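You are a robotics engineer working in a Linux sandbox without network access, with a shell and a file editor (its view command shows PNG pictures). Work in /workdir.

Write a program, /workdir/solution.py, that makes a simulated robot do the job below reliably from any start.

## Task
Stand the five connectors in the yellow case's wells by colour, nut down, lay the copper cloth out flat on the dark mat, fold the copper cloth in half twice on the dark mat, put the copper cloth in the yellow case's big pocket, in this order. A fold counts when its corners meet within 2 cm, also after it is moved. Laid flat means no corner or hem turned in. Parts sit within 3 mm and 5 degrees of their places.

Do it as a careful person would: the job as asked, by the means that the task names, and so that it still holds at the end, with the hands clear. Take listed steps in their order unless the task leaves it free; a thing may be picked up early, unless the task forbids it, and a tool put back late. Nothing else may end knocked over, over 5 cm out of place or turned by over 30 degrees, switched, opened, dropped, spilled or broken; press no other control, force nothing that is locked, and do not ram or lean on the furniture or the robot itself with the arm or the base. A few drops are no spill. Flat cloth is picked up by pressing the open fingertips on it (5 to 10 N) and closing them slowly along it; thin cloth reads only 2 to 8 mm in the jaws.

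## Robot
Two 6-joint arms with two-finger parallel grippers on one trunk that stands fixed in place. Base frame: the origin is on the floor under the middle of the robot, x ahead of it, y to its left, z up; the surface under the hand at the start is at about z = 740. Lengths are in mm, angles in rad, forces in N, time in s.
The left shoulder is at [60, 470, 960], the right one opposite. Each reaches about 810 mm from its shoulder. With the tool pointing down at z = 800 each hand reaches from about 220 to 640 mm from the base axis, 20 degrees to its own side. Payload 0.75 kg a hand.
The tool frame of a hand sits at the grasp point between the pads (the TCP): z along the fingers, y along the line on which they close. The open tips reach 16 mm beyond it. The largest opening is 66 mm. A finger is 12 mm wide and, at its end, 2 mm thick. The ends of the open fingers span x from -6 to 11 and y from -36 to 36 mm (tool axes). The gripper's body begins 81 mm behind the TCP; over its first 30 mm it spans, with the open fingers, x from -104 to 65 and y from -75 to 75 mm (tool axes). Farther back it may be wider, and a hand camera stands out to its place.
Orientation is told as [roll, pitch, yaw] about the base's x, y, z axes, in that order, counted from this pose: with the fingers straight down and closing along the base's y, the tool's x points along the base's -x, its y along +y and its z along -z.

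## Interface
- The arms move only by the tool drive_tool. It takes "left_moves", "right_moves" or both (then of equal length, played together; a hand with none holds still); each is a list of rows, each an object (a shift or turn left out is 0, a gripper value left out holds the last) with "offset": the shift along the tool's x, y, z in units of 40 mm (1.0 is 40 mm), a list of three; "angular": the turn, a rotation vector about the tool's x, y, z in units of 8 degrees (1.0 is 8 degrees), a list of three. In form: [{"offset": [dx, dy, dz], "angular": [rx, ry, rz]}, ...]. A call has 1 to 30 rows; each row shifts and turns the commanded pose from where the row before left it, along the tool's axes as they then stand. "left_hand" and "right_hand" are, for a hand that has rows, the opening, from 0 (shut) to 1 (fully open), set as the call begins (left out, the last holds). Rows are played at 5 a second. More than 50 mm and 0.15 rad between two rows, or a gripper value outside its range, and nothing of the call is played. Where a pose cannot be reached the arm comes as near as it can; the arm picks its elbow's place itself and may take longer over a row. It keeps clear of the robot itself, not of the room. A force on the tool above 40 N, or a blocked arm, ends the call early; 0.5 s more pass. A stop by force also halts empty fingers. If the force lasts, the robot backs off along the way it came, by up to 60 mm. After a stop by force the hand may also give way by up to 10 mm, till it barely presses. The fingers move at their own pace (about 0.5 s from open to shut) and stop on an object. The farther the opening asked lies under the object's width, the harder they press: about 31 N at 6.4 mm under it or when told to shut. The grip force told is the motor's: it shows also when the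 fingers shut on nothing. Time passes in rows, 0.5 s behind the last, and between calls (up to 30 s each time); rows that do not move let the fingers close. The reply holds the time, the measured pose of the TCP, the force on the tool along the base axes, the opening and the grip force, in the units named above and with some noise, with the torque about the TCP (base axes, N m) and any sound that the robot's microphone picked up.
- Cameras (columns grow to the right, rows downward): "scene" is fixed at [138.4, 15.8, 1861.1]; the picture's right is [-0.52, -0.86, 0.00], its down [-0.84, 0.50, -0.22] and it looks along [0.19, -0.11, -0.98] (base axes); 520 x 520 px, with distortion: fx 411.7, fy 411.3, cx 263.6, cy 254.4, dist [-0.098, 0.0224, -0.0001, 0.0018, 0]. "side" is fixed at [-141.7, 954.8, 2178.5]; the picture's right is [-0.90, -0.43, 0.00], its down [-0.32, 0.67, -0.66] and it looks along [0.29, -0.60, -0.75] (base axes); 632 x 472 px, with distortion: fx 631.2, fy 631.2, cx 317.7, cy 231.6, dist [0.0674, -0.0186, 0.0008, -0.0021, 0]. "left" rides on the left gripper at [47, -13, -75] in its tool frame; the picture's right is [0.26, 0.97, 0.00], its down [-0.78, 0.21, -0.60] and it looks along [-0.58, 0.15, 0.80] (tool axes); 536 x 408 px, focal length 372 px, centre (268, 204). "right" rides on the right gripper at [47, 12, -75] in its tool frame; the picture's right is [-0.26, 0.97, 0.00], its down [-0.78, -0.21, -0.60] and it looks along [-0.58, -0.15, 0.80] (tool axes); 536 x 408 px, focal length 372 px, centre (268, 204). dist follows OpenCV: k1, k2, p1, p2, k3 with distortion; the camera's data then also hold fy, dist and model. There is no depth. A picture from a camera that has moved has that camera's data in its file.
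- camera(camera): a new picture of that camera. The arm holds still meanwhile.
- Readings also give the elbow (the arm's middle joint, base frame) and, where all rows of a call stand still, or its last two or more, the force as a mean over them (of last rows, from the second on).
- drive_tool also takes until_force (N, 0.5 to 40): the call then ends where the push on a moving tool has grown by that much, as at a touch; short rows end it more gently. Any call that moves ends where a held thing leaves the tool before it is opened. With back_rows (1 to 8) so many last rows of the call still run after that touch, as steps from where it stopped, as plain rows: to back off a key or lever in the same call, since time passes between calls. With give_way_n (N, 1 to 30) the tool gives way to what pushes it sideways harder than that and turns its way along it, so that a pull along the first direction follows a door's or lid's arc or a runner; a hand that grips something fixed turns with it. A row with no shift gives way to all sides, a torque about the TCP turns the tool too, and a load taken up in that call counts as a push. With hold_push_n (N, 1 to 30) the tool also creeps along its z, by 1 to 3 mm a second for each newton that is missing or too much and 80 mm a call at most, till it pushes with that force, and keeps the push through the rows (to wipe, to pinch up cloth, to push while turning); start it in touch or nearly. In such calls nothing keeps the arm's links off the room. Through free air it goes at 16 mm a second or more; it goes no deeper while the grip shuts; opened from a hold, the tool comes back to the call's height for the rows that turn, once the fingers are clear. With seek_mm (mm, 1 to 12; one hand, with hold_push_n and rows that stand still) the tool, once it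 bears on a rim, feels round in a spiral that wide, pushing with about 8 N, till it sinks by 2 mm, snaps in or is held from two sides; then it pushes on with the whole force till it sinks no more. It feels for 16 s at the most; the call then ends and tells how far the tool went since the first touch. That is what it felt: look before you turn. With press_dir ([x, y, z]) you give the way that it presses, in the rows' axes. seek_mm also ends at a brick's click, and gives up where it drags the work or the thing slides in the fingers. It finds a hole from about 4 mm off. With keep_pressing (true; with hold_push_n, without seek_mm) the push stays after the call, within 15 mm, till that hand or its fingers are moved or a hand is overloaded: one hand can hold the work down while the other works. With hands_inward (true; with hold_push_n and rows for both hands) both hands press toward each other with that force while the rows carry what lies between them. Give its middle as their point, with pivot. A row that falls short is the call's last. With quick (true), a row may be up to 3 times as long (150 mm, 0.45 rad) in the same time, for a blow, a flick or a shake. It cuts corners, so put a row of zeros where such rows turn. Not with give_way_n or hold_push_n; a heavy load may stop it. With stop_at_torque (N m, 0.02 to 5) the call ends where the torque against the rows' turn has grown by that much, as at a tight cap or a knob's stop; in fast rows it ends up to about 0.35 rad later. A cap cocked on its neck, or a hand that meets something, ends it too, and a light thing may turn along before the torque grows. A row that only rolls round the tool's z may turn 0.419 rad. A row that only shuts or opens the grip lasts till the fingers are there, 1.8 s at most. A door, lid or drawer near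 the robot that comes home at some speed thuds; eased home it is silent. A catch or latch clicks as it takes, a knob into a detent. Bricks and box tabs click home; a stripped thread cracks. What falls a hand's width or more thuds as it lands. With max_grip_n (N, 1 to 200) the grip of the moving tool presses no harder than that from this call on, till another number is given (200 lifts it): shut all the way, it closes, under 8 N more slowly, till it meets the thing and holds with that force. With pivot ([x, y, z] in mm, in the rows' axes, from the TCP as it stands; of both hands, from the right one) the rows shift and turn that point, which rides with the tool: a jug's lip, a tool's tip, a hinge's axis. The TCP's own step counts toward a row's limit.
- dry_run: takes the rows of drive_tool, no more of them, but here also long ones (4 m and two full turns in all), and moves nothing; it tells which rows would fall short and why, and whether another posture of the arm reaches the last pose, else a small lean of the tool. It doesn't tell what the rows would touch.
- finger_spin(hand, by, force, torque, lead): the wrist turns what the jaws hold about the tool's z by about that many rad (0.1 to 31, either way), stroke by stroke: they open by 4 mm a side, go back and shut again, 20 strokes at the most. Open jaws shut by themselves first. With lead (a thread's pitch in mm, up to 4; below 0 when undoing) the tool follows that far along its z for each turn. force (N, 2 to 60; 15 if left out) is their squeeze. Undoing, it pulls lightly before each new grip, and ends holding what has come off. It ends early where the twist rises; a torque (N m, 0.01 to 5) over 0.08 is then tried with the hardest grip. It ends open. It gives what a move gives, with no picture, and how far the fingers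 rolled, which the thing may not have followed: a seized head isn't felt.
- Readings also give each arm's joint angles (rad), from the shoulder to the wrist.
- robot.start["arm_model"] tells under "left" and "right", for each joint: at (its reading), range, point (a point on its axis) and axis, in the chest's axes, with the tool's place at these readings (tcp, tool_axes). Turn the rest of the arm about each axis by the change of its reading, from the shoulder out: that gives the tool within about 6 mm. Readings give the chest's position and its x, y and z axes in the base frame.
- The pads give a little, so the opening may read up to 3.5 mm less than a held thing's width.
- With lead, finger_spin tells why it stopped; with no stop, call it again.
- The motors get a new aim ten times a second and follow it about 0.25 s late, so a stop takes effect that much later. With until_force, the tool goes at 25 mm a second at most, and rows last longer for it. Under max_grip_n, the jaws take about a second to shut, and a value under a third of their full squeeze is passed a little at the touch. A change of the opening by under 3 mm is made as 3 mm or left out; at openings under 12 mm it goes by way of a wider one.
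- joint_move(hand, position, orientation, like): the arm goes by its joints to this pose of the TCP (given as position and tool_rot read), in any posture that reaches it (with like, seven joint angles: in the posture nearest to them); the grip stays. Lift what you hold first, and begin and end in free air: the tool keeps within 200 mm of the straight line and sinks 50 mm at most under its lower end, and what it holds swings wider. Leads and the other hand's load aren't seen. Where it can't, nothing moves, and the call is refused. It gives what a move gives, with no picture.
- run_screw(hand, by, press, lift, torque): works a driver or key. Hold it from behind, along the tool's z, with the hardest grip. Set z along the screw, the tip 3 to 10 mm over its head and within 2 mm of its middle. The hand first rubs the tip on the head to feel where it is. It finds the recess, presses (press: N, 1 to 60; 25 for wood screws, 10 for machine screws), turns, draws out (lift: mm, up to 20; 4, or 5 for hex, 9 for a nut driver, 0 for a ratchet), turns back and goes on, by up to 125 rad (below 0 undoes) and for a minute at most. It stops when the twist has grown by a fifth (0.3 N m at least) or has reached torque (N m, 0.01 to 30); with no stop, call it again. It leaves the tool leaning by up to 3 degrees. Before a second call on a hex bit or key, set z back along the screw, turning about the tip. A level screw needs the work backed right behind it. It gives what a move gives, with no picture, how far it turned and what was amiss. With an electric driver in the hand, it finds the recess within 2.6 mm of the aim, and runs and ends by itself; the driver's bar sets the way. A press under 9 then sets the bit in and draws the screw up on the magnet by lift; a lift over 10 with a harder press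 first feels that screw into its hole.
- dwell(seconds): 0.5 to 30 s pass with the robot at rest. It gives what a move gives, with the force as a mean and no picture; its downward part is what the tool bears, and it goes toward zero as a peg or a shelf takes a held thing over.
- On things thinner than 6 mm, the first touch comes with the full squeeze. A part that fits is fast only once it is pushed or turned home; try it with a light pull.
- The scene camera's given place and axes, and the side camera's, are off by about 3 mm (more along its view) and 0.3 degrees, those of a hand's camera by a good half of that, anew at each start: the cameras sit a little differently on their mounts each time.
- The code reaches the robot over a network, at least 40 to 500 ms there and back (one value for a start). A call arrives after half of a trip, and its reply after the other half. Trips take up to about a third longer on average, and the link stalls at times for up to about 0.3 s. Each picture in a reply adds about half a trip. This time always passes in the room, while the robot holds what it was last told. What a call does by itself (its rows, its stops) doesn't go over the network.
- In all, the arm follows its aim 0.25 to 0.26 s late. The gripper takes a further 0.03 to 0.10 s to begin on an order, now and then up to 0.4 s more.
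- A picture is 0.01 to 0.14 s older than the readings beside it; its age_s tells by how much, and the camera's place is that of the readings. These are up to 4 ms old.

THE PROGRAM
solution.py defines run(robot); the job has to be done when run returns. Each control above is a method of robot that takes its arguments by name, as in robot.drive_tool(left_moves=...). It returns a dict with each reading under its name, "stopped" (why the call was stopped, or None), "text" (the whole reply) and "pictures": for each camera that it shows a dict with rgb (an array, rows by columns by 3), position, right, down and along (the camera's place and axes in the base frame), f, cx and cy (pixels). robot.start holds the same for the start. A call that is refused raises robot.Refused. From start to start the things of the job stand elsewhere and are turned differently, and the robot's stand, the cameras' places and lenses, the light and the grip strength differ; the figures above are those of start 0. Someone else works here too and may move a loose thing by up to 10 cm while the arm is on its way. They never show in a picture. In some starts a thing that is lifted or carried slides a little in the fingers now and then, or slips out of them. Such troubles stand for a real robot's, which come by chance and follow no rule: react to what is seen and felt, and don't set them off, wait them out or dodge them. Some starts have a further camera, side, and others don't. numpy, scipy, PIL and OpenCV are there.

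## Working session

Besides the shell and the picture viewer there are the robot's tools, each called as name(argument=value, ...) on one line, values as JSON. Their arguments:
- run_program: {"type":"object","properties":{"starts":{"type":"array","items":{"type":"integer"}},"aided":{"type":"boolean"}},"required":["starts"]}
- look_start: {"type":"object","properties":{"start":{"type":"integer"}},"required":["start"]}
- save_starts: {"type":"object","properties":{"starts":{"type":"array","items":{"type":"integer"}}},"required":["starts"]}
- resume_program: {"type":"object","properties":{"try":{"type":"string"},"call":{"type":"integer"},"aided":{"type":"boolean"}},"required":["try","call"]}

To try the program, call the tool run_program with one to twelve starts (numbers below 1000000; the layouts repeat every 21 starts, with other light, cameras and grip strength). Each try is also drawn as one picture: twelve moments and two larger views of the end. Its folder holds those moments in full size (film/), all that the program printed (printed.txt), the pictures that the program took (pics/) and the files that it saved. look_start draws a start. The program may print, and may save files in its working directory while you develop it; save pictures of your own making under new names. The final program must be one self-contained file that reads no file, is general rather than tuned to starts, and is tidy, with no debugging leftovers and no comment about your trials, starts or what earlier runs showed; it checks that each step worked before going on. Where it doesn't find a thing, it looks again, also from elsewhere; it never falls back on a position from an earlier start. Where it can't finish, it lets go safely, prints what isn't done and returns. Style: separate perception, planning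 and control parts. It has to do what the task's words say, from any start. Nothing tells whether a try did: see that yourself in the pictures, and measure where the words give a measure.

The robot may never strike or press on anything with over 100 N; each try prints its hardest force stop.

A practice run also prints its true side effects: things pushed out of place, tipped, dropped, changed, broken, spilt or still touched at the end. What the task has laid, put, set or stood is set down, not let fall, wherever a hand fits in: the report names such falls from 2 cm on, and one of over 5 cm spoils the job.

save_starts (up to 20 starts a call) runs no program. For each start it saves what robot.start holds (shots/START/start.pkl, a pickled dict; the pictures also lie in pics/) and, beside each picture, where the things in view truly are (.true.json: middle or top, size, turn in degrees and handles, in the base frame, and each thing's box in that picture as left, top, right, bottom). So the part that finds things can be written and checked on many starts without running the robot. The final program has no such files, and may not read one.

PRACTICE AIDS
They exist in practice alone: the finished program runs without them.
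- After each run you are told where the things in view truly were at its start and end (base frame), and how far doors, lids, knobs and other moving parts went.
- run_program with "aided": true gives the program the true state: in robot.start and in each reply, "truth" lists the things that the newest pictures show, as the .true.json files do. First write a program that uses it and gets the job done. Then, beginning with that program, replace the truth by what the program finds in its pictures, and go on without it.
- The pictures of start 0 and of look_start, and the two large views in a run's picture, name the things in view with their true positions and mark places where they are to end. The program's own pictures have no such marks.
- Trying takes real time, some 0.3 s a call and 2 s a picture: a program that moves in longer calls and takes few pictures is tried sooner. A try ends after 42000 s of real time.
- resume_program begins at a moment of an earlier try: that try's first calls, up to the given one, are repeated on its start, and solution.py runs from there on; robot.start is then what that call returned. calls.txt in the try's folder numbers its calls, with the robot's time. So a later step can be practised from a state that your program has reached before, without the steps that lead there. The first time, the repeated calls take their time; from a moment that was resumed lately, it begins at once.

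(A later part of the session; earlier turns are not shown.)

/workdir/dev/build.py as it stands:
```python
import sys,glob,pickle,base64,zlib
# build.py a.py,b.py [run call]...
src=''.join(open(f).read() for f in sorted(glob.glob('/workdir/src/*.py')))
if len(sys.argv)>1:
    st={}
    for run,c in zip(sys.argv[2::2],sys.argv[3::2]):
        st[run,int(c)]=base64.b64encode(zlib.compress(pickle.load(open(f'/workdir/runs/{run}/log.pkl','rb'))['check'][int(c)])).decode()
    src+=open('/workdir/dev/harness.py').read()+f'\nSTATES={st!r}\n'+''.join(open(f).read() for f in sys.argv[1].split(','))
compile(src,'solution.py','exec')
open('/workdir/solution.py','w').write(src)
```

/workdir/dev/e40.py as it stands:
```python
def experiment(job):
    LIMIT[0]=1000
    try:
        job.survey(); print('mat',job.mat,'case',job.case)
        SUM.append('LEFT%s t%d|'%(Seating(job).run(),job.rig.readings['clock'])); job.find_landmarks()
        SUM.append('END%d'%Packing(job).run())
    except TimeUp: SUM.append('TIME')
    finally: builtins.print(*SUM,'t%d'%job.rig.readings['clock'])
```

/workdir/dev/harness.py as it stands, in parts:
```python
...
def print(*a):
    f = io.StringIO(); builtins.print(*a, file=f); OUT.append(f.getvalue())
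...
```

```bash
cd /workdir/src; cat 80_cloth.py; nproc; python3 -m pyflakes --version
```

```text
# Pinches, one after another till one holds: opening, depth inside the tip, push, tilt.
ONE_LAYER = [(38, 12, 5, 1.5 * DEG), (46, 16, 5, 1.5 * DEG), (56, 21, 6, 1 * DEG)]
FOUR_LAYERS = [(48, 11, 5, 6 * DEG), (60, 18, 6, 6 * DEG)]
SIDE = {"left": 1, "right": -1}
SLOW_GRIP, FIRM_GRIP = 7.8, 25.0
SLOW_JAW_STEP = 1.65
RIDGE_GAP = 42.0
SAME_FACE, OTHER_FACE = 1, -1


def in_reach(poses):
    if any(p is None for p in poses.values()):
        raise Setback("the cloth is out of reach")
    return poses


class Hold:
    """How a hand holds a tip: its yaw and lean at the pinch, the way to its outer finger,
    and where on the flat cloth the fingertips are, counted from the tip."""

    SLIP = 3.5

    def __init__(self, p, gap, tip):
        self.yaw, self.lean = p[3], p[4:]
        self.outer = left_of(way(p[3])) * np.sign(left_of(way(p[3])) @ tip.outward)
        self.skew = wrap(heading(self.outer) - heading(tip.outward))
        offset = moved(frame_of(p), TIP * UP)[:2] - (gap / 2 - self.SLIP) * self.outer - tip.xy
        self.depth, self.aside = -offset @ tip.outward, offset @ left_of(tip.outward)

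    def place(self, tip, face):
        """Where the fingertips are when the held tip lies there with that face up."""
        return tip.xy - self.depth * tip.outward + face * self.aside * left_of(tip.outward)

    def turn(self, outward, face):
        """The turn of the hand after which the held tip lies that way with that face up."""
        return wrap(heading(face * turned(outward, face * self.skew)) - heading(self.outer))


class Handling:
    """Takes, carries and lays the cloth."""

    # The fingers let go low and tilted outward: a tip that was bent upright would stay raised.
    LAY_TILT, LAY_HEIGHT = 0.6, 17.0

    def __init__(self, job):
        self.job, self.rig, self.arms = job, job.rig, job.rig.arms
        self.held = {}

    def shape(self):
        return self.job.first_seen(Shape.seen_in, "cloth", [hand for hand in HANDS if hand not in self.held])

    def floor(self, hand, xy=None):
        """The height at which this hand meets what lies under the cloth."""
        z = MAT_Z if xy is None else support_z(xy, self.job.mat, self.job.case)
        return z + self.job.touch[HANDS.index(hand)]

    def holds(self, hand):
        return 0.9 < self.rig.gap(hand) < 20

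    def tips(self, hand):
        return moved(self.rig.tool(hand), TIP * UP)

    def move(self, stations, **options):
        """Leads the hands through stations (hand: pose)."""
        stopped = self.rig.glide({hand: [station[hand] for station in stations] for hand in stations[0]}, **options)
        if stopped and stopped != OUT_OF_REACH:
            raise Setback(stopped)

    def carry(self, stations, **options):
        self.move(stations, **options)
        if not all(self.holds(hand) for hand in stations[0]):
            raise Setback("the cloth has left the fingers")

    def hover(self, poses):
        """Brings the open hands to these poses from above."""
        over = {hand: self.arms[hand].reaching(p[:2], 870, p[3], p[4:]) for hand, p in poses.items()}
        near = all(norm(self.rig.pose(hand)[:2] - p[:2]) < 75 for hand, p in poses.items())
        self.move([over] * (not near) + [poses], pace=25 if near else 45, gaps=dict.fromkeys(poses, FULL_GAP), rest=1)

    def pinch_poses(self, spots, depth, tilt):
        return in_reach({hand: pinch_pose(self.arms[hand], tip.flat(), self.floor(hand, tip.xy), depth, tilt)
                         for hand, tip in spots.items()})

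    def locate(self, spots, poses):
        """Looks at each tip from two places over its pinch."""
        views = {hand: [] for hand in spots}
        for inward in (50, 0):
            self.hover({hand: backed(poses[hand], 50) - np.r_[inward * tip.outward + 14 * way(poses[hand][3]), 0, 0, 0, 0]
                        for hand, tip in spots.items()})
            for hand in spots:
                views[hand].append(self.rig.look(hand))
        found = {hand: tip_in_space(*views[hand], tip, self.floor(hand, tip.xy), 32) for hand, tip in spots.items()}
        if None in found.values():
            raise Setback("a corner is not where it was")
        return found

    def take(self, spots, pinches=ONE_LAYER, aimed=True):
        """Pinches a tip with each hand; if aimed, where the hand's camera shows it."""
        spots, waiting = dict(spots), list(spots)
        for gap, depth, push, tilt in pinches:
            if aimed:
                seeking = {hand: spots[hand] for hand in waiting}
                spots.update(self.locate(seeking, self.pinch_poses(seeking, depth, tilt)))
            poses = self.pinch_poses({hand: spots[hand] for hand in waiting}, depth, tilt)
            self.hover({hand: backed(p, 42) for hand, p in poses.items()})
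            self.rig.descend(poses, [30, 20], backed)
            for hand in waiting if aimed else []:
                seen = tip_near(self.rig.look(hand), spots[hand], self.floor(hand, spots[hand].xy), 10) or spots[hand]
                poses[hand][:2] += seen.xy - spots[hand].xy
                spots[hand] = seen
            self.touch_down(poses, gap, push)
            self.held.update({hand: Hold(self.rig.pose(hand), gap, spots[hand].flat()) for hand in waiting})
            self.shut(waiting, push, gather=True)
            waiting = self.empty_handed(waiting)
            if not waiting:
                return spots
        raise Setback("the fingers get no hold on the cloth")

    def ridge_poses(self, spots, leans):
        return in_reach({hand: ridge_pose(self.arms[hand], spot, self.floor(hand, spot.xy), leans.get(hand, 0.0))
                         for hand, spot in spots.items()})

    def take_ridges(self, spots, leans):
        """Pinches a ridge of the upper layer with each hand, with as much cloth from either side."""
        waiting = list(spots)
        for gap, push in ((RIDGE_GAP, 5), (RIDGE_GAP + 10, 7)):
            poses = self.ridge_poses({hand: spots[hand] for hand in waiting}, leans)
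            self.rig.descend(poses, [30, 20], backed)
            self.touch_down(poses, gap, push)
            self.held.update({hand: Hold(self.rig.pose(hand), gap, spots[hand]) for hand in waiting})
            self.shut(waiting, push)
            waiting = self.empty_handed(waiting)
            if not waiting:
                return
        raise Setback("the fingers get no hold on the cloth")

    def empty_handed(self, hands):
        """Opens and lifts those of the hands that have shut on nothing. Gives them."""
        empty = [hand for hand in hands if not self.holds(hand)]
        if empty:
            self.rig.still(empty, 1, gaps=dict.fromkeys(empty, 20))
            self.move([self.lift_off(empty, 40)])
        return empty

    def touch_down(self, poses, gap, push):
        """Presses the open fingertips down at these poses."""
        rig = self.rig
        for height in (12, 10, 9):
            rig.descend(poses, [height], gaps=dict.fromkeys(poses, gap))
            if all(norm(rig.pose(hand)[:2] - p[:2]) < 2.5 for hand, p in poses.items()):
                break
        rig.descend(poses, [3, -2])
        for _ in range(3):
            rig.still(poses, 4, hold_push_n=push)
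            heights = {hand: rig.pose(hand)[2] - p[2] for hand, p in poses.items()}
            if max(heights.values()) < 6:
                break
        for hand, height in heights.items():
            self.job.touch[HANDS.index(hand)] += 0.3 * np.clip(height, -3, 3)

    def shut(self, hands, push, gather=False):
        """Closes slowly. To gather, the hand moves so that its inner finger stands still."""
        count = int(max(self.rig.gap(hand) for hand in hands) / 2 / SLOW_JAW_STEP) + 4
        rows = {}
        for hand in hands:
            inward = -gather * np.sign(self.rig.tool(hand)[:2, 1] @ self.held[hand].outer)
            runs = 3 + np.minimum(SLOW_JAW_STEP * np.arange(1, count + 1), self.rig.gap(hand) / 2)
            rows[hand] = [np.r_[0, 0, 0, 0, inward * step, 0] for step in np.diff(runs, prepend=0)]
        shut = dict.fromkeys(hands, 0)
        self.rig.drive(rows, gaps=shut, hold_push_n=push, max_grip_n=SLOW_GRIP)
        self.rig.still(hands, 2, gaps=shut, hold_push_n=push, max_grip_n=FIRM_GRIP)

    def station(self, places, height, turns, leans=None):
        """Poses with the fingertips that high over the mat, each hand turned from its yaw at the pinch."""
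        poses = {}
        for hand, xy in places.items():
            arm = self.arms[hand]
            yaw = np.clip(self.held[hand].yaw + turns[hand], arm.bearing(xy) - 2.3, arm.bearing(xy) + 2.3)
            poses[hand] = arm.reaching(xy, self.floor(hand) + height, yaw, leans[hand] if leans else (0.0, 0.0))
        return poses

    def over(self, targets, face, height, tilt=0.0, shift=(0.0, 0.0)):
        """Poses that have the held tips over their targets, with that face up."""
        return self.station({hand: self.held[hand].place(tip, face) + shift for hand, tip in targets.items()}, height,
                            {hand: self.held[hand].turn(tip.outward, face) for hand, tip in targets.items()},
                            {hand: -tilt * tip.outward for hand, tip in targets.items()})

    def lift_off(self, hands, height=30):
        return {hand: raised(self.rig.pose(hand), height) for hand in hands}

    def release(self, poses, gap=22):
        """Comes down to the poses, opens and draws the fingers back, so that nothing is taken along."""
        self.rig.descend(poses, [12, 5, 0])
        self.rig.still(poses, 1, gaps=dict.fromkeys(poses, gap))
        away = {hand: withdrawn(p, 40) for hand, p in poses.items()}
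        self.move([away, {hand: raised(p, 30) for hand, p in away.items()}], pace=12)
        for hand in poses:
            del self.held[hand]

    def lay_down(self, targets, face):
        self.release(self.over(targets, face, self.LAY_HEIGHT, self.LAY_TILT))

    def let_go(self):
        """Lowers whatever the hands still hold to the mat, and opens them."""
        holding = [hand for hand in self.held if self.holds(hand)]
        places = {hand: self.tips(hand)[:2] for hand in holding}
        if any(self.tips(hand)[2] > MAT_Z + 40 for hand in holding):
            middle = np.mean(list(places.values()), 0)
            shift = np.clip((420, self.job.mat[1] / 2) - middle, -400, 400)
            turns = dict.fromkeys(holding, 0.0)
            places = {hand: xy + shift for hand, xy in places.items()}
            height = max(self.tips(hand)[2] for hand in holding) - MAT_Z
            self.rig.glide({hand: [self.station({hand: xy}, z, turns)[hand] for z in (max(height, 130), 30)]
                            for hand, xy in places.items()}, pace=20)
        self.rig.still(HANDS, 2, gaps=dict.fromkeys(HANDS, 40))
        self.held = {}


class Spreading(Handling):
    """Lays the cloth out flat."""

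    def fetch(self, shape):
        """Takes the cloth by its middle, wherever it is, and lays it in a heap on the left of the mat."""
        spot = shape.core()
        hand = min(HANDS, key=lambda hand: norm(spot - self.arms[hand].shoulder[:2]))
        spots = {hand: Tip(spot, spot - self.arms[hand].shoulder[:2])}
        self.hover({hand: backed(self.ridge_poses(spots, {})[hand], 60)})
        self.take_ridges(spots, {})
        heap = np.array([380.0, 30.0 + 90 * (hand == "left")])
        self.carry([self.lift_off([hand]), self.station({hand: spot}, 340, {hand: 0.0}),
                    self.station({hand: heap + (0, 60)}, 340, {hand: 0.0})], pace=25)
        self.release(self.station({hand: heap}, 45, {hand: 0.0}), 40)

    def open_out(self, shape):
        """From a heap by way of a roll and a triangle, which show the corners one after the other."""
        self.take({"left": best_tip(self.arms["left"], shape)})
        face = min((SAME_FACE, OTHER_FACE), key=lambda face: abs(self.held["left"].yaw + self.held["left"].turn(way(np.pi / 2), face)))
        self.draw_out(shape.middle, face)
        tail = self.shape().farthest((0.0, -1.0))
        self.take({"right": tail})
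        corner = self.lay_triangle({"left": face, "right": SAME_FACE})
        shape = self.shape()
        neighbours = [tip for tip in shape.tips() if abs(norm(tip.xy - corner.xy) - CLOTH_SIDE) < 35
                      and tip.xy[0] < corner.xy[0] - 120]
        if not neighbours:
            raise Setback("no second corner shows")
        self.lay_by_edge({**self.take({"left": neighbours[0]}), "right": corner}, SAME_FACE)

    def draw_out(self, start, face):
        """Hangs the cloth from the left hand and draws it out to the left: a corner ends up as its tail."""
        x = max(340, self.job.mat[0] - 125)
        turn_by = self.held["left"].turn(way(np.pi / 2), face)

        def station(xy, height, share=1.0):
            return self.station({"left": xy}, height, {"left": share * turn_by})

        self.carry([self.lift_off(["left"]), station(start, 250, 0.4), station((x + 20, 180), 475, 0.8),
                    station((x, -75), 470)], pace=30, rest=4)
        self.carry([station((x, y), height) for y, height in ((-55, 390), (95, 250), (300, 60), (385, 30))], pace=24)

    def lay_triangle(self, faces):
        """Lifts the roll by both ends and lays it so that its loose corners point to the robot.

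        The right hand keeps its corner. Gives where that lies.
        """
        half = norm(self.tips("left") - self.tips("right")) / 2 - 2
        outwards = {hand: np.array([0.0, SIDE[hand]]) for hand in HANDS}
        ends = {hand: Tip((545, self.job.mat[1] / 2 + 50) + (half + self.held[hand].depth) * outwards[hand], outwards[hand])
                for hand in HANDS}

        def over(shift, height, tilt=0.0):
            return {hand: self.over({hand: ends[hand]}, faces[hand], height, tilt, shift)[hand] for hand in HANDS}

        self.carry([self.lift_off(HANDS), over((-205, 80), 170), over((-250, 0), 290)], pace=24, rest=4)
        self.carry([over((-235, 0), 215), over((-45, 0), 50, 0.3), over((0, 0), 26, 0.5)], pace=20)
        self.lay_down({"left": ends["left"]}, faces["left"])
        return ends["right"]

    def lay_again(self, shape):
        corners = shape.corners()
        spots = self.take(best_edge(self.arms, zip(corners, corners[1:] + corners[:1]), shape))
        self.lay_by_edge(spots, OTHER_FACE if turns_over(spots, shape) else SAME_FACE)

    def lay_by_edge(self, spots, face):
        """Hangs the cloth from two neighbouring corners and lays it toward the robot, its far hem dragging."""
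        middle = cloth_place(self.job.mat)
        targets = {hand: Tip(middle + (-CLOTH_SIDE / 2, SIDE[hand] * CLOTH_SIDE / 2), (-1, SIDE[hand])) for hand in HANDS}

        def over(run, height, tilt=0.0):
            return self.over(targets, face, height, tilt, (run, 0))

        start, first = self.lift_off(HANDS), over(200, 300)
        half_way = {hand: (start[hand] + first[hand]) / 2 for hand in HANDS}
        self.carry([start, half_way, first, over(300, 345)], pace=25, rest=2)
        self.carry([over(run, height) for run, height in ((240, 270), (150, 215), (40, 215), (10, 345))], pace=28)
        farthest = min(370, self.job.mat[0] + MAT_HALF - targets["left"].xy[0] - 18)
        self.carry([over(farthest, 340)], pace=25, rest=4)
        self.carry([over(*step) for step in ((farthest - 35, 285), (235, 262), (130, 190), (32, 80, 0.2), (4, 34, 0.45))], pace=20)
        self.lay_down(targets, face)

    def brush(self, shape):
        """One hand holds the cloth down; the other passes outward just above it and turns a flap back."""
        dent = shape.dents(0.0)[0]
        hand, other = HANDS if dent.xy[1] > shape.middle[1] else HANDS[::-1]
        arm = self.arms[hand]
        yaw = arm.bearing(dent.xy) + wrap(heading(dent.outward) - arm.bearing(dent.xy), np.pi)

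        def over(run):
            return arm.reaching(dent.xy + run * dent.outward, self.floor(hand) + 5, yaw)

        spot = shape.middle - 45 * unit(dent.xy - shape.middle) + (0, 40 * SIDE[other])
        pin = self.arms[other].reaching(spot, self.floor(other), self.arms[other].bearing(spot))
        runs = np.linspace(-dent.flaw - 25, dent.flaw + 8, 4)
        self.hover({hand: raised(over(runs[0] - 12), 55), other: raised(pin, 55)})
        self.rig.descend({hand: over(runs[0] - 12), other: pin}, [40, 25, 10], gaps=dict.fromkeys(HANDS, 0))
        self.rig.still([other], 4, hold_push_n=4, keep_pressing=True)
        self.rig.descend({hand: over(runs[0] - 6)}, [3])
        for run in runs:
            self.rig.descend({hand: over(run)}, [0])
        self.move([{hand: raised(over(runs[-1]), 55), other: raised(pin, 55)}], pace=15)


class Folding(Handling):
    """Folds the flat cloth twice and puts it into the pocket.

    For a fold the hands lift the cloth by the line of the crease, so that its halves hang
    side by side, and lay them down together.
    """

    # The way down: how far the hands are short of their landing, their height, the share of their tilt.
    DRAPE = [(215, 172, 0.0), (185, 140, 0.0), (130, 112, 0.0), (65, 70, 0.3), (15, 30, 0.8), (0, 12, 1.0)]
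    # The near hand leans back to make room for the far one.
    APART = {"left": 0.69, "right": 0.12}
    PEEL, BITE = 12.0, 7.0

    def find_hems(self, hems, leans):
        self.hover({hand: backed(p, 42) for hand, p in self.ridge_poses(hems, leans).items()})
        found = {hand: hem_near(self.rig.look(hand), hem, self.floor(hand)) for hand, hem in hems.items()}
        if None in found.values():
            raise Setback("a hem is not where it was")
        return found

    def drape(self, ends, trailing, tilts, aside=0.0):
        """Lifts the cloth and lays it so that it trails behind the hands, which come in from aside."""
        turns = dict.fromkeys(ends, 0.0)

        def station(places, height, share):
            leans = {hand: self.held[hand].lean + share * np.array(tilts[hand]) for hand in ends}
            return self.station(places, height, turns, leans)

        def over(run, height, share):
            shift = run * trailing + aside * np.clip((run - 140) / 75, 0, 1) * left_of(trailing)
            return station({hand: xy + shift for hand, xy in ends.items()}, height, share)

        hanging, *sinking, landed = (over(*step) for step in self.DRAPE)
        lifted = station({hand: self.tips(hand)[:2] for hand in ends}, 178, 0.0)
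        self.carry([self.lift_off(ends, 25), lifted, hanging], pace=16, rest=3)
        self.carry(sinking, pace=16)
        self.release(landed)

    def halve(self, shape):
        """The first fold: its crease comes to lie across the mat, toward the robot."""
        right, _, left, _ = side_middles(shape.frame())
        hems = self.find_hems({"left": left, "right": right}, {})
        self.take_ridges({hand: hem.inside(10) for hand, hem in hems.items()}, {})
        half = norm(self.tips("left") - self.tips("right")) / 2 + 1
        middle = strip_place(self.job.mat)
        self.drape({hand: middle + (0, SIDE[hand] * half) for hand in HANDS}, way(0.0), dict.fromkeys(HANDS, (0.4, 0)))

    def bare_lower_hem(self, hem):
        """Slides the upper layer back till the lower one's hem lies bare. Gives that hem."""
        hem = self.find_hems({"right": hem}, self.APART)["right"]
        for _ in range(3):
            poses = self.ridge_poses({"right": hem.inside(20)}, self.APART)
            self.rig.descend(poses, [30, 20], backed)
            self.touch_down(poses, RIDGE_GAP, 5)
            self.rig.slide("right", -self.PEEL * hem.outward, 5)
            self.move([self.lift_off(["right"], 45)], pace=45)
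            before, hem = hem, self.find_hems({"right": hem}, self.APART)["right"]
            if (before.xy - hem.xy) @ hem.outward < self.PEEL - self.BITE + 1:
                break
        return hem

    def quarter(self, shape):
        """The second fold: its crease comes to lie toward the case."""
        _, far, _, near = side_middles(shape.frame())
        hems = self.find_hems({"left": near, "right": self.bare_lower_hem(far)}, self.APART)
        self.take_ridges({hand: hem.inside(self.BITE) for hand, hem in hems.items()}, self.APART)
        span = norm(self.tips("left") - self.tips("right")) + 1
        end = packet_place(self.job.case)
        self.drape({"left": end, "right": end + (span, 0)}, way(np.pi / 2),
                   {"left": (-0.2, 0), "right": (0, 0.4)}, end[0] - 328)

    def stow(self, shape):
        """Takes the packet by the middle of its last fold, where no layer can be missed, and tows it into the pocket."""
        self.job.find_landmarks()
        self.take({"right": side_middles(shape.frame())[0]}, FOUR_LAYERS, aimed=False)
        start, entry = self.tips("right")[:2], pocket_entry(self.job.case)
        inward = entry.outward

        def station(xy, height, tilt=0.0):
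            return self.station({"right": xy}, height, {"right": self.held["right"].turn(inward, SAME_FACE)},
                                {"right": -tilt * inward})

        def beyond_wall(run, height, tilt=0.0):
            return station(entry.xy + run * inward + 10 * np.clip(1 - run / 150, 0, 1) * left_of(inward), height, tilt)

        way_left = (entry.xy - start) @ inward
        run_up = [station(start + 0.4 * (entry.xy - start), 45)] * int(way_left > 60)
        over_wall = [beyond_wall(run, height) for run, height in ((-20, 72), (40, 70), (100, 55)) if run > 15 - way_left]
        self.carry([self.lift_off(["right"], 25), *run_up, *over_wall, beyond_wall(172, 28)], pace=12)
        self.release(beyond_wall(182, 16, 0.3), 30)
2
python3.13: No module named pyflakes
```

```bash
cd /workdir/dev; cat > lint.py <<'E'
import ast,sys,builtins,glob,re
src=''.join(open(f).read() for f in sorted(glob.glob('/workdir/src/*.py')))
import symtable
top=symtable.symtable(src,'s','exec')
glob_names={s.get_name() for s in top.get_symbols() if s.is_assigned() or s.is_imported() or s.is_namespace()}
def walk(t):
    for s in t.get_symbols():
        if s.is_global() and s.is_referenced() and s.get_name() not in glob_names and not hasattr(builtins,s.get_name()): print('undefined',s.get_name(),'in',t.get_name())
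        if t.get_type()=='function' and s.is_local() and s.is_assigned() and not s.is_referenced() and s.get_name()!='_' and not s.is_free() and not any(s.get_name() in [x.get_name() for x in c.get_symbols()] for c in t.get_children()): print('unused local',s.get_name(),t.get_name())
    for c in t.get_children(): walk(c)
walk(top)
tree=ast.parse(src)
names=[n.name for n in ast.walk(tree) if isinstance(n,(ast.FunctionDef,ast.ClassDef))]+[t.id for n in ast.walk(tree) if isinstance(n,ast.Assign) for tt in n.targets for t in ast.walk(tt) if isinstance(t,ast.Name) and t.id.isupper()]
for n in sorted(set(names)):
    if len(re.findall(r'\b'+n+r'\b',src))<2 and not n.startswith('__') and n!='run': print('unused',n)
attrs={n.attr for n in ast.walk(tree) if isinstance(n,ast.Attribute) and isinstance(n.value,(ast.Name,ast.Attribute)) and (getattr(n.value,'id',None) or getattr(n.value,'attr',None)) in('self','rig','job','arm','view','shape','connector','spreading','folding','tip')}
defined=set(names)|{n.attr for n in ast.walk(tree) if isinstance(n,ast.Attribute) and isinstance(n.ctx,ast.Store)}
print('attrs?',attrs-defined)
print('long lines',sum(len(l)>120 for l in src.split('\n')),'of',src.count('\n'))
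E
python3 lint.py; python3 build.py c7.py,e40.py
```

```text
unused local a set_tone
unused local b set_tone
unused local along box
unused local pixels best_camera_turn
unused local normals best_camera_turn
unused local ring silhouette
unused local well find
unused local stations __init__
unused local box corners
unused local middles side_middles
unused local pivot holding_poses
unused local chest __init__
unused local height descend
unused local bearing put_in
unused local inward locate
unused local inward shut
unused local shift let_go
unused local turns let_go
unused local height let_go
unused local half lay_triangle
unused local outwards lay_triangle
unused local middle lay_by_edge
unused local shift over
unused local half halve
unused local middle halve
unused force
unused mirrored
attrs? set()
long lines 16 of 2207
```

run_program(starts=[24,25,26,27,28,29,30,31,32,33,34,35], aided=true)

```text
start 24: the program ran to its end; ended at 1013 s after 567 calls; force stops 0; side effects: shield cloth is still touched; picture: runs/055_start24/film.png
truly, at the start (base frame, mm): red attenuator middle [417.0, -635.0, 768.0], turned -1.0 degrees; orange attenuator middle [291.0, -512.0, 768.0], turned -87.0 degrees; blue attenuator middle [295.0, -447.0, 768.0], turned 178.0 degrees; white finned load middle [381.0, -588.0, 769.0], turned -72.0 degrees; green stub aerial middle [304.0, -318.0, 780.0], turned 170.0 degrees; copper cloth middle [471.0, 295.0, 761.0], its own corners [[546.0, 360.0, 749.0], [462.0, 302.0, 741.0], [380.0, 217.0, 741.0], [530.0, 288.0, 752.0]], 17% lying open; dark mat top [480.0, -80.0, 742.0], turned -90.0 degrees; yellow case's big pocket top [515.0, -425.0, 744.0], turned -90.0 degrees; yellow case middle [485.0, -425.0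, 757.0], turned -90.0 degrees
truly, at the end (base frame, mm): red attenuator middle [372.0, -340.0, 778.0], turned 0.0 degrees; orange attenuator middle [372.0, -381.0, 778.0], turned -162.0 degrees; blue attenuator middle [373.0, -422.0, 778.0], turned 87.0 degrees; white finned load middle [373.0, -469.0, 779.0], turned -73.0 degrees; green stub aerial middle [373.0, -512.0, 790.0], turned -128.0 degrees; copper cloth middle [352.0, 289.0, 753.0], its own corners [[366.0, 197.0, 741.0], [401.0, 191.0, 741.0], [347.0, 184.0, 741.0], [319.0, 220.0, 741.0]], 23% lying open; dark mat top [480.0, -80.0, 742.0], turned -90.0 degrees; yellow case's big pocket top [516.0, -424.0, 744.0], turned -90.0 degrees
sw sb so ! sr sg so LEFT[] t372| 17 O D 39 S 45 ! 45 O D 47 ! 47 O D 51 S 51 L 100 B 99 B 100 A L 96 B 97 B 95 F1 51 (5) F2 27 (65) O D 24 ! 25 O TIME t1012

start 25: the program ran to its end; ended at 1011 s after 572 calls; force stops 0; side effects: none; picture: runs/055_start25/film.png
truly, at the start (base frame, mm): red attenuator middle [281.0, -480.0, 768.0], turned -136.0 degrees; orange attenuator middle [445.0, -532.0, 768.0], turned -56.0 degrees; blue attenuator middle [289.0, -280.0, 768.0], turned -80.0 degrees; white finned load middle [378.0, -529.0, 769.0], turned -111.0 degrees; green stub aerial middle [286.0, -369.0, 780.0], turned -108.0 degrees; copper cloth middle [451.0, 274.0, 759.0], its own corners [[503.0, 358.0, 750.0], [448.0, 287.0, 741.0], [364.0, 184.0, 741.0], [534.0, 336.0, 741.0]], 24% lying open; dark mat top [480.0, -30.0, 742.0], turned -90.0 degrees; yellow case's big pocket top [515.0, -375.0, 744.0], turned -90.0 degrees; yellow case middle [485.0, -375.0, 757.0], turned -90.0 degrees
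truly, at the end (base frame, mm): red attenuator middle [371.0, -290.0, 778.0], turned -47.0 degrees; orange attenuator middle [371.0, -331.0, 778.0], turned 39.0 degrees; blue attenuator middle [372.0, -373.0, 778.0], turned -34.0 degrees; white finned load middle [371.0, -420.0, 779.0], turned -111.0 degrees; green stub aerial middle [372.0, -462.0, 790.0], turned -44.0 degrees; copper cloth middle [388.0, -21.0, 745.0], its own corners [[465.0, -176.0, 743.0], [451.0, -166.0, 743.0], [461.0, 146.0, 744.0], [463.0, 122.0, 745.0]], 51% lying open; dark mat top [480.0, -30.0, 742.0], turned -90.0 degrees; yellow case's big pocket top [515.0, -375.0, 744.0], turned -90.0 degrees
sw sb so sr sg LEFT[] t291| 24 O D 40 S 45 L ! 27 O D 24 ! 28 O D 52 S 48 L 34 O D 28 S 39 L 99 A L 97 B 98 F1 50 (23) F2 ! 50 (22) F2 ! 51 (22) F2 ! 51 (24) TIME t1010

start 26: the program ran to its end; ended at 617 s after 382 calls; force stops 0; side effects: none; picture: runs/055_start26/film.png
truly, at the start (base frame, mm): red attenuator middle [241.0, -361.0, 768.0], turned -16.0 degrees; orange attenuator middle [259.0, -409.0, 768.0], turned -100.0 degrees; blue attenuator middle [241.0, -274.0, 768.0], turned -85.0 degrees; white finned load middle [241.0, -494.0, 769.0], turned 85.0 degrees; green stub aerial middle [238.0, -315.0, 780.0], turned -85.0 degrees; copper cloth middle [439.0, 307.0, 761.0], its own corners [[519.0, 359.0, 741.0], [435.0, 323.0, 741.0], [351.0, 230.0, 741.0], [489.0, 298.0, 741.0]], 19% lying open; dark mat top [430.0, -30.0, 742.0], turned -90.0 degrees; yellow case's big pocket top [465.0, -375.0, 744.0], turned -90.0 degrees; yellow case middle [435.0, -375.0, 757.0], turned -90.0 degrees; leaflet middle [751.0, -135.0, 873.0], turned -89.0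 degrees
truly, at the end (base frame, mm): red attenuator middle [320.0, -291.0, 778.0], turned 113.0 degrees; orange attenuator middle [321.0, -331.0, 778.0], turned -27.0 degrees; blue attenuator middle [321.0, -373.0, 778.0], turned -76.0 degrees; white finned load middle [322.0, -419.0, 779.0], turned 82.0 degrees; green stub aerial middle [323.0, -462.0, 790.0], turned -176.0 degrees; copper cloth middle [460.0, -381.0, 750.0], its own corners [[536.0, -298.0, 747.0], [526.0, -306.0, 745.0], [539.0, -314.0, 757.0], [531.0, -301.0, 757.0]], 26% lying open; dark mat top [430.0, -30.0, 742.0], turned -90.0 degrees; yellow case's big pocket top [465.0, -374.0, 744.0], turned -89.0 degrees
sw sb so sr sg LEFT[] t276| 19 O D 33 S 46 L 98 F1 50 (10) F2 ! 50 (13) F2 ! 49 (16) F2 26 (18) W 26 (19) END1 t616

start 27: the program ran to its end; ended at 1015 s after 500 calls; force stops 0; side effects: none; picture: runs/055_start27/film.png
truly, at the start (base frame, mm): red attenuator middle [363.0, -630.0, 768.0], turned 31.0 degrees; orange attenuator middle [332.0, -526.0, 768.0], turned -166.0 degrees; blue attenuator middle [253.0, -270.0, 768.0], turned -111.0 degrees; white finned load middle [235.0, -417.0, 769.0], turned 37.0 degrees; green stub aerial middle [257.0, -331.0, 780.0], turned -91.0 degrees; copper cloth middle [365.0, 285.0, 761.0], its own corners [[471.0, 327.0, 760.0], [373.0, 290.0, 741.0], [246.0, 245.0, 741.0], [435.0, 310.0, 766.0]], 21% lying open; dark mat top [430.0, -30.0, 742.0], turned -90.0 degrees; yellow case's big pocket top [465.0, -375.0, 744.0], turned -90.0 degrees; yellow case middle [435.0, -375.0, 757.0], turned -90.0 degrees
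truly, at the end (base frame, mm): red attenuator middle [322.0, -289.0, 778.0], turned 143.0 degrees; orange attenuator middle [322.0, -330.0, 778.0], turned -79.0 degrees; blue attenuator middle [323.0, -371.0, 778.0], turned -42.0 degrees; white finned load middle [322.0, -418.0, 779.0], turned 34.0 degrees; green stub aerial middle [323.0, -461.0, 790.0], turned -16.0 degrees; copper cloth middle [431.0, 5.0, 743.0], its own corners [[273.0, -140.0, 758.0], [276.0, 163.0, 744.0], [595.0, 161.0, 743.0], [586.0, -159.0, 743.0]], 98% lying open; dark mat top [430.0, -30.0, 742.0], turned -90.0 degrees; yellow case's big pocket top [466.0, -374.0, 744.0], turned -90.0 degrees
sw sb so sr sg LEFT[] t333| 21 O D 47 S 45 L 85 A L 85 A L 95 A L 98 B 98 B 100 A L 100 B 100 B 100 A L 94 A L 98 B 98 B 98 TIME t1014

start 28: the program ran to its end; ended at 1013 s after 558 calls; force stops 0; side effects: none; picture: runs/055_start28/film.png
truly, at the start (base frame, mm): red attenuator middle [284.0, -481.0, 768.0], turned 99.0 degrees; orange attenuator middle [291.0, -554.0, 768.0], turned 72.0 degrees; blue attenuator middle [291.0, -317.0, 768.0], turned 33.0 degrees; white finned load middle [342.0, -613.0, 769.0], turned 69.0 degrees; green stub aerial middle [286.0, -374.0, 780.0], turned -111.0 degrees; copper cloth middle [446.0, 298.0, 762.0], its own corners [[521.0, 363.0, 744.0], [442.0, 302.0, 741.0], [377.0, 201.0, 741.0], [519.0, 336.0, 742.0]], 19% lying open; dark mat top [480.0, -80.0, 742.0], turned -90.0 degrees; yellow case's big pocket top [515.0, -425.0, 744.0], turned -90.0 degrees; yellow case middle [485.0, -425.0, 757.0], turned -90.0 degrees
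truly, at the end (base frame, mm): red attenuator middle [373.0, -340.0, 778.0], turned -172.0 degrees; orange attenuator middle [373.0, -381.0, 778.0], turned 8.0 degrees; blue attenuator middle [373.0, -422.0, 778.0], turned 60.0 degrees; white finned load middle [373.0, -469.0, 779.0], turned 72.0 degrees; green stub aerial middle [373.0, -511.0, 790.0], turned -43.0 degrees; copper cloth middle [390.0, -48.0, 744.0], its own corners [[462.0, -211.0, 752.0], [461.0, -212.0, 750.0], [466.0, 112.0, 743.0], [467.0, 108.0, 746.0]], 52% lying open; dark mat top [480.0, -80.0, 742.0], turned -90.0 degrees; yellow case's big pocket top [516.0, -425.0, 744.0], turned -90.0 degrees; yellow case middle [486.0, -425.0, 757.0], turned -90.0 degrees
sw sb so sr sg LEFT[] t295| 19 O D 38 S 44 L 99 A L 100 B 100 B 100 F1 53 (20) F2 32 (162) O D 45 S 50 L 89 A L 97 A L 97 A L 98 F1 52 (5) TIME t1012

start 29: the program ran to its end; ended at 993 s after 556 calls; force stops 0; side effects: none; picture: runs/055_start29/film.png
truly, at the start (base frame, mm): red attenuator middle [316.0, -553.0, 768.0], turned 145.0 degrees; orange attenuator middle [228.0, -382.0, 768.0], turned -102.0 degrees; blue attenuator middle [251.0, -270.0, 768.0], turned -72.0 degrees; white finned load middle [248.0, -507.0, 769.0], turned -63.0 degrees; green stub aerial middle [252.0, -315.0, 780.0], turned -121.0 degrees; copper cloth middle [384.0, 288.0, 761.0], its own corners [[430.0, 375.0, 753.0], [382.0, 299.0, 741.0], [318.0, 186.0, 741.0], [440.0, 306.0, 748.0]], 20% lying open; dark mat top [430.0, -30.0, 742.0], turned -90.0 degrees; yellow case's big pocket top [465.0, -375.0, 744.0], turned -90.0 degrees; yellow case middle [435.0, -375.0, 757.0], turned -90.0 degrees
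truly, at the end (base frame, mm): red attenuator middle [321.0, -290.0, 778.0], turned -109.0 degrees; orange attenuator middle [321.0, -331.0, 778.0], turned -23.0 degrees; blue attenuator middle [322.0, -372.0, 778.0], turned -73.0 degrees; white finned load middle [243.0, -568.0, 756.0], turned -5.0 degrees; green stub aerial middle [322.0, -462.0, 790.0], turned -127.0 degrees; copper cloth middle [457.0, -391.0, 748.0], its own corners [[527.0, -314.0, 745.0], [520.0, -313.0, 766.0], [531.0, -313.0, 760.0], [526.0, -320.0, 755.0]], 25% lying open; dark mat top [430.0, -30.0, 742.0], turned -90.0 degrees; yellow case's big pocket top [466.0, -375.0, 744.0], turned -90.0 degrees
sw ! sb so sr sg uw ! uw ! LEFT['white'] t427| 20 O D 30 S 34 ! 41 O D 51 S 54 L 100 B 100 B 100 A L 95 A L 100 B 100 F1 49 (13) F2 24 (24) W 25 (22) END1 t992

start 30: the program ran to its end; ended at 1025 s after 614 calls; force stops 0; side effects: none; picture: runs/055_start30/film.png
truly, at the start (base frame, mm): red attenuator middle [290.0, -597.0, 768.0], turned -3.0 degrees; orange attenuator middle [230.0, -367.0, 768.0], turned 110.0 degrees; blue attenuator middle [242.0, -275.0, 768.0], turned -104.0 degrees; white finned load middle [339.0, -549.0, 769.0], turned -81.0 degrees; green stub aerial middle [232.0, -323.0, 780.0], turned -105.0 degrees; copper cloth middle [467.0, 310.0, 759.0], its own corners [[514.0, 401.0, 744.0], [465.0, 325.0, 741.0], [407.0, 205.0, 741.0], [538.0, 373.0, 741.0]], 23% lying open; dark mat top [430.0, -30.0, 742.0], turned -90.0 degrees; yellow case's big pocket top [465.0, -375.0, 744.0], turned -90.0 degrees; yellow case middle [435.0, -375.0, 757.0], turned -90.0 degrees
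truly, at the end (base frame, mm): red attenuator middle [319.0, -295.0, 778.0], turned -4.0 degrees; orange attenuator middle [319.0, -336.0, 778.0], turned -162.0 degrees; blue attenuator middle [320.0, -377.0, 778.0], turned -71.0 degrees; white finned load middle [321.0, -423.0, 779.0], turned -80.0 degrees; green stub aerial middle [321.0, -467.0, 790.0], turned 121.0 degrees; copper cloth middle [398.0, -20.0, 744.0], its own corners [[475.0, 141.0, 743.0], [470.0, -183.0, 743.0], [470.0, -182.0, 745.0], [470.0, 139.0, 745.0]], 50% lying open; dark mat top [430.0, -30.0, 742.0], turned -90.0 degrees; yellow case's big pocket top [464.0, -378.0, 744.0], turned -89.0 degrees
sw sb ! so ! sr sg ! so LEFT[] t343| 23 O D 40 S 44 L 99 B 100 F1 50 (18) F2 ! 50 (19) F2 ! 50 (19) F2 ! 50 (23) F2 ! 50 (23) F2 ! 45 (14) O D 32 S 26 ! 26 O D 42 S 61 L 99 F1 50 (6) TIME t1025

start 31: the program ran to its end; ended at 749 s after 396 calls; force stops 0; side effects: none; picture: runs/055_start31/film.png
truly, at the start (base frame, mm): red attenuator middle [260.0, -393.0, 768.0], turned -94.0 degrees; orange attenuator middle [312.0, -530.0, 768.0], turned 177.0 degrees; blue attenuator middle [239.0, -267.0, 768.0], turned -89.0 degrees; white finned load middle [295.0, -594.0, 769.0], turned 68.0 degrees; green stub aerial middle [258.0, -348.0, 780.0], turned -85.0 degrees; copper cloth middle [457.0, 287.0, 759.0], its own corners [[514.0, 366.0, 754.0], [463.0, 298.0, 741.0], [391.0, 175.0, 743.0], [511.0, 325.0, 747.0]], 21% lying open; dark mat top [430.0, -30.0, 742.0], turned -90.0 degrees; yellow case's big pocket top [465.0, -375.0, 744.0], turned -90.0 degrees; yellow case middle [435.0, -375.0, 757.0], turned -90.0 degrees
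truly, at the end (base frame, mm): red attenuator middle [322.0, -290.0, 778.0], turned -96.0 degrees; orange attenuator middle [323.0, -331.0, 778.0], turned -85.0 degrees; blue attenuator middle [322.0, -373.0, 778.0], turned -12.0 degrees; white finned load middle [323.0, -420.0, 779.0], turned 67.0 degrees; green stub aerial middle [323.0, -462.0, 790.0], turned -8.0 degrees; copper cloth middle [457.0, -382.0, 751.0], its own corners [[533.0, -308.0, 745.0], [535.0, -310.0, 745.0], [545.0, -307.0, 754.0], [508.0, -328.0, 749.0]], 26% lying open; dark mat top [430.0, -30.0, 742.0], turned -90.0 degrees; yellow case's big pocket top [466.0, -375.0, 744.0], turned -90.0 degrees
sw sb so sr sg LEFT[] t327| 21 O D 46 S 48 L 88 A L 99 F1 49 (8) F2 25 (25) W 26 (43) END1 t748

start 32: the program ran to its end; ended at 1021 s after 523 calls; force stops 0; side effects: shield cloth is still touched; picture: runs/055_start32/film.png
truly, at the start (base frame, mm): red attenuator middle [337.0, -535.0, 768.0], turned -47.0 degrees; orange attenuator middle [243.0, -434.0, 768.0], turned 10.0 degrees; blue attenuator middle [241.0, -276.0, 768.0], turned -82.0 degrees; white finned load middle [252.0, -500.0, 769.0], turned -94.0 degrees; green stub aerial middle [251.0, -335.0, 780.0], turned -102.0 degrees; copper cloth middle [482.0, 248.0, 759.0], its own corners [[527.0, 341.0, 746.0], [482.0, 265.0, 741.0], [417.0, 141.0, 743.0], [543.0, 295.0, 741.0]], 22% lying open; dark mat top [430.0, -30.0, 742.0], turned -90.0 degrees; yellow case's big pocket top [465.0, -375.0, 744.0], turned -90.0 degrees; yellow case middle [435.0, -375.0, 757.0], turned -90.0 degrees; leaflet middle [787.0, 0.0, 873.0], turned -86.0 degrees
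truly, at the end (base frame, mm): red attenuator middle [322.0, -287.0, 778.0], turned 52.0 degrees; orange attenuator middle [322.0, -328.0, 778.0], turned 95.0 degrees; blue attenuator middle [322.0, -369.0, 778.0], turned 1.0 degrees; white finned load middle [322.0, -416.0, 779.0], turned -95.0 degrees; green stub aerial middle [321.0, -459.0, 790.0], turned -43.0 degrees; copper cloth middle [474.0, 31.0, 750.0], its own corners [[339.0, 39.0, 744.0], [565.0, 239.0, 749.0], [351.0, 25.0, 743.0], [535.0, -152.0, 766.0]], 51% lying open; dark mat top [430.0, -30.0, 742.0], turned -90.0 degrees; yellow case's big pocket top [465.0, -373.0, 744.0], turned -90.0 degrees; yellow case middle [435.0, -373.0, 757.0], turned -90.0 degrees; leaflet middle [787.0, 0.0, 873.0], turned -86.0 degrees
sw sb so sr sg ! LEFT[] t329| 22 O D 41 S 45 ! 46 O D 49 S 64 L 93 A L 94 B 98 F1 52 (13) F2 30 (95) O D 23 ! 24 O D 35 S 49 ! 49 O D 44 S 52 TIME t1021

start 33: the program ran to its end; ended at 1012 s after 516 calls; force stops 0; side effects: shield cloth is still touched; picture: runs/055_start33/film.png
truly, at the start (base frame, mm): red attenuator middle [469.0, -588.0, 768.0], turned -82.0 degrees; orange attenuator middle [304.0, -462.0, 768.0], turned -126.0 degrees; blue attenuator middle [280.0, -304.0, 768.0], turned -98.0 degrees; white finned load middle [301.0, -533.0, 769.0], turned 56.0 degrees; green stub aerial middle [291.0, -406.0, 780.0], turned -31.0 degrees; copper cloth middle [393.0, 267.0, 758.0], its own corners [[489.0, 307.0, 744.0], [394.0, 281.0, 741.0], [291.0, 200.0, 741.0], [454.0, 246.0, 741.0]], 21% lying open; dark mat top [480.0, -30.0, 742.0], turned -90.0 degrees; yellow case's big pocket top [515.0, -375.0, 744.0], turned -90.0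 degrees; yellow case middle [485.0, -375.0, 757.0], turned -90.0 degrees
truly, at the end (base frame, mm): red attenuator middle [371.0, -295.0, 778.0], turned -81.0 degrees; orange attenuator middle [456.0, -112.0, 752.0], turned -111.0 degrees; blue attenuator middle [371.0, -377.0, 778.0], turned -49.0 degrees; white finned load middle [372.0, -424.0, 779.0], turned 57.0 degrees; green stub aerial middle [372.0, -467.0, 790.0], turned 44.0 degrees; copper cloth middle [351.0, 302.0, 754.0], its own corners [[386.0, 189.0, 741.0], [350.0, 188.0, 748.0], [306.0, 211.0, 742.0], [316.0, 245.0, 741.0]], 23% lying open; dark mat top [480.0, -30.0, 742.0], turned -90.0 degrees; yellow case's big pocket top [515.0, -378.0, 744.0], turned -90.0 degrees
sw sb so ! sr sg uo do uo ! uo ! uo ! uo ! uo ! LEFT['orange'] t592| 21 O D 37 S 40 L 97 A L 97 F1 51 (36) F2 26 (54) O D 23 ! 24 O TIME t1011

start 34: the program ran to its end; ended at 1011 s after 568 calls; force stops 0; side effects: shield cloth is still touched; picture: runs/055_start34/film.png
truly, at the start (base frame, mm): red attenuator middle [382.0, -639.0, 768.0], turned 45.0 degrees; orange attenuator middle [238.0, -474.0, 768.0], turned -115.0 degrees; blue attenuator middle [255.0, -267.0, 768.0], turned -92.0 degrees; white finned load middle [406.0, -537.0, 769.0], turned 21.0 degrees; green stub aerial middle [242.0, -375.0, 780.0], turned -101.0 degrees; copper cloth middle [429.0, 324.0, 758.0], its own corners [[467.0, 413.0, 741.0], [422.0, 338.0, 741.0], [369.0, 225.0, 741.0], [512.0, 362.0, 742.0]], 22% lying open; dark mat top [430.0, -30.0, 742.0], turned -90.0 degrees; yellow case's big pocket top [465.0, -375.0, 744.0], turned -90.0 degrees; yellow case middle [435.0, -375.0, 757.0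], turned -90.0 degrees
truly, at the end (base frame, mm): red attenuator middle [323.0, -296.0, 778.0], turned 154.0 degrees; orange attenuator middle [324.0, -337.0, 778.0], turned -28.0 degrees; blue attenuator middle [324.0, -378.0, 778.0], turned -18.0 degrees; white finned load middle [325.0, -425.0, 779.0], turned 23.0 degrees; green stub aerial middle [325.0, -468.0, 790.0], turned 167.0 degrees; copper cloth middle [447.0, 8.0, 744.0], its own corners [[579.0, 148.0, 743.0], [583.0, -122.0, 761.0], [295.0, -154.0, 743.0], [291.0, 157.0, 746.0]], 94% lying open; dark mat top [430.0, -30.0, 742.0], turned -90.0 degrees; leaflet middle [782.0, -165.0, 873.0], turned -97.0 degrees; yellow case middle [437.0, -379.0, 757.0], turned -89.0 degrees; carton of tripod heads middle [850.0, 464.0, 787.0], turned -89.0 degrees
sw sb so sr sg LEFT[] t318| 22 O D 33 S 43 L 49 O ! 49 O D 43 S 49 L 82 A L 98 B 99 B 97 A L 97 B 98 B 95 A L 99 B 97 B 96 A TIME t1010

start 35: the program ran to its end; ended at 730 s after 409 calls; force stops 0; side effects: none; picture: runs/055_start35/film.png
truly, at the start (base frame, mm): red attenuator middle [244.0, -377.0, 768.0], turned -74.0 degrees; orange attenuator middle [248.0, -592.0, 768.0], turned -97.0 degrees; blue attenuator middle [243.0, -326.0, 768.0], turned -105.0 degrees; white finned load middle [352.0, -581.0, 769.0], turned -120.0 degrees; green stub aerial middle [245.0, -510.0, 780.0], turned 135.0 degrees; copper cloth middle [427.0, 292.0, 763.0], its own corners [[503.0, 345.0, 752.0], [426.0, 291.0, 741.0], [346.0, 194.0, 741.0], [490.0, 332.0, 756.0]], 19% lying open; dark mat top [430.0, -80.0, 742.0], turned -90.0 degrees; yellow case's big pocket top [465.0, -425.0, 744.0], turned -90.0 degrees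; yellow case middle [435.0, -425.0, 757.0], turned -90.0 degrees
truly, at the end (base frame, mm): red attenuator middle [322.0, -345.0, 778.0], turned -5.0 degrees; orange attenuator middle [322.0, -385.0, 778.0], turned -148.0 degrees; blue attenuator middle [322.0, -427.0, 778.0], turned -87.0 degrees; white finned load middle [322.0, -473.0, 779.0], turned -119.0 degrees; green stub aerial middle [322.0, -517.0, 790.0], turned -162.0 degrees; copper cloth middle [460.0, -438.0, 749.0], its own corners [[542.0, -357.0, 745.0], [504.0, -354.0, 745.0], [549.0, -382.0, 753.0], [543.0, -358.0, 747.0]], 28% lying open; dark mat top [430.0, -80.0, 742.0], turned -90.0 degrees; yellow case's big pocket top [466.0, -428.0, 744.0], turned -90.0 degrees; yellow case middle [435.0, -429.0, 757.0], turned -90.0 degrees
sw ! sb so sr sg uw ! LEFT[] t404| 19 O D 44 S 48 L 96 F1 53 (34) F2 ! 53 (34) F2 27 (49) W 28 (54) END1 t729
```

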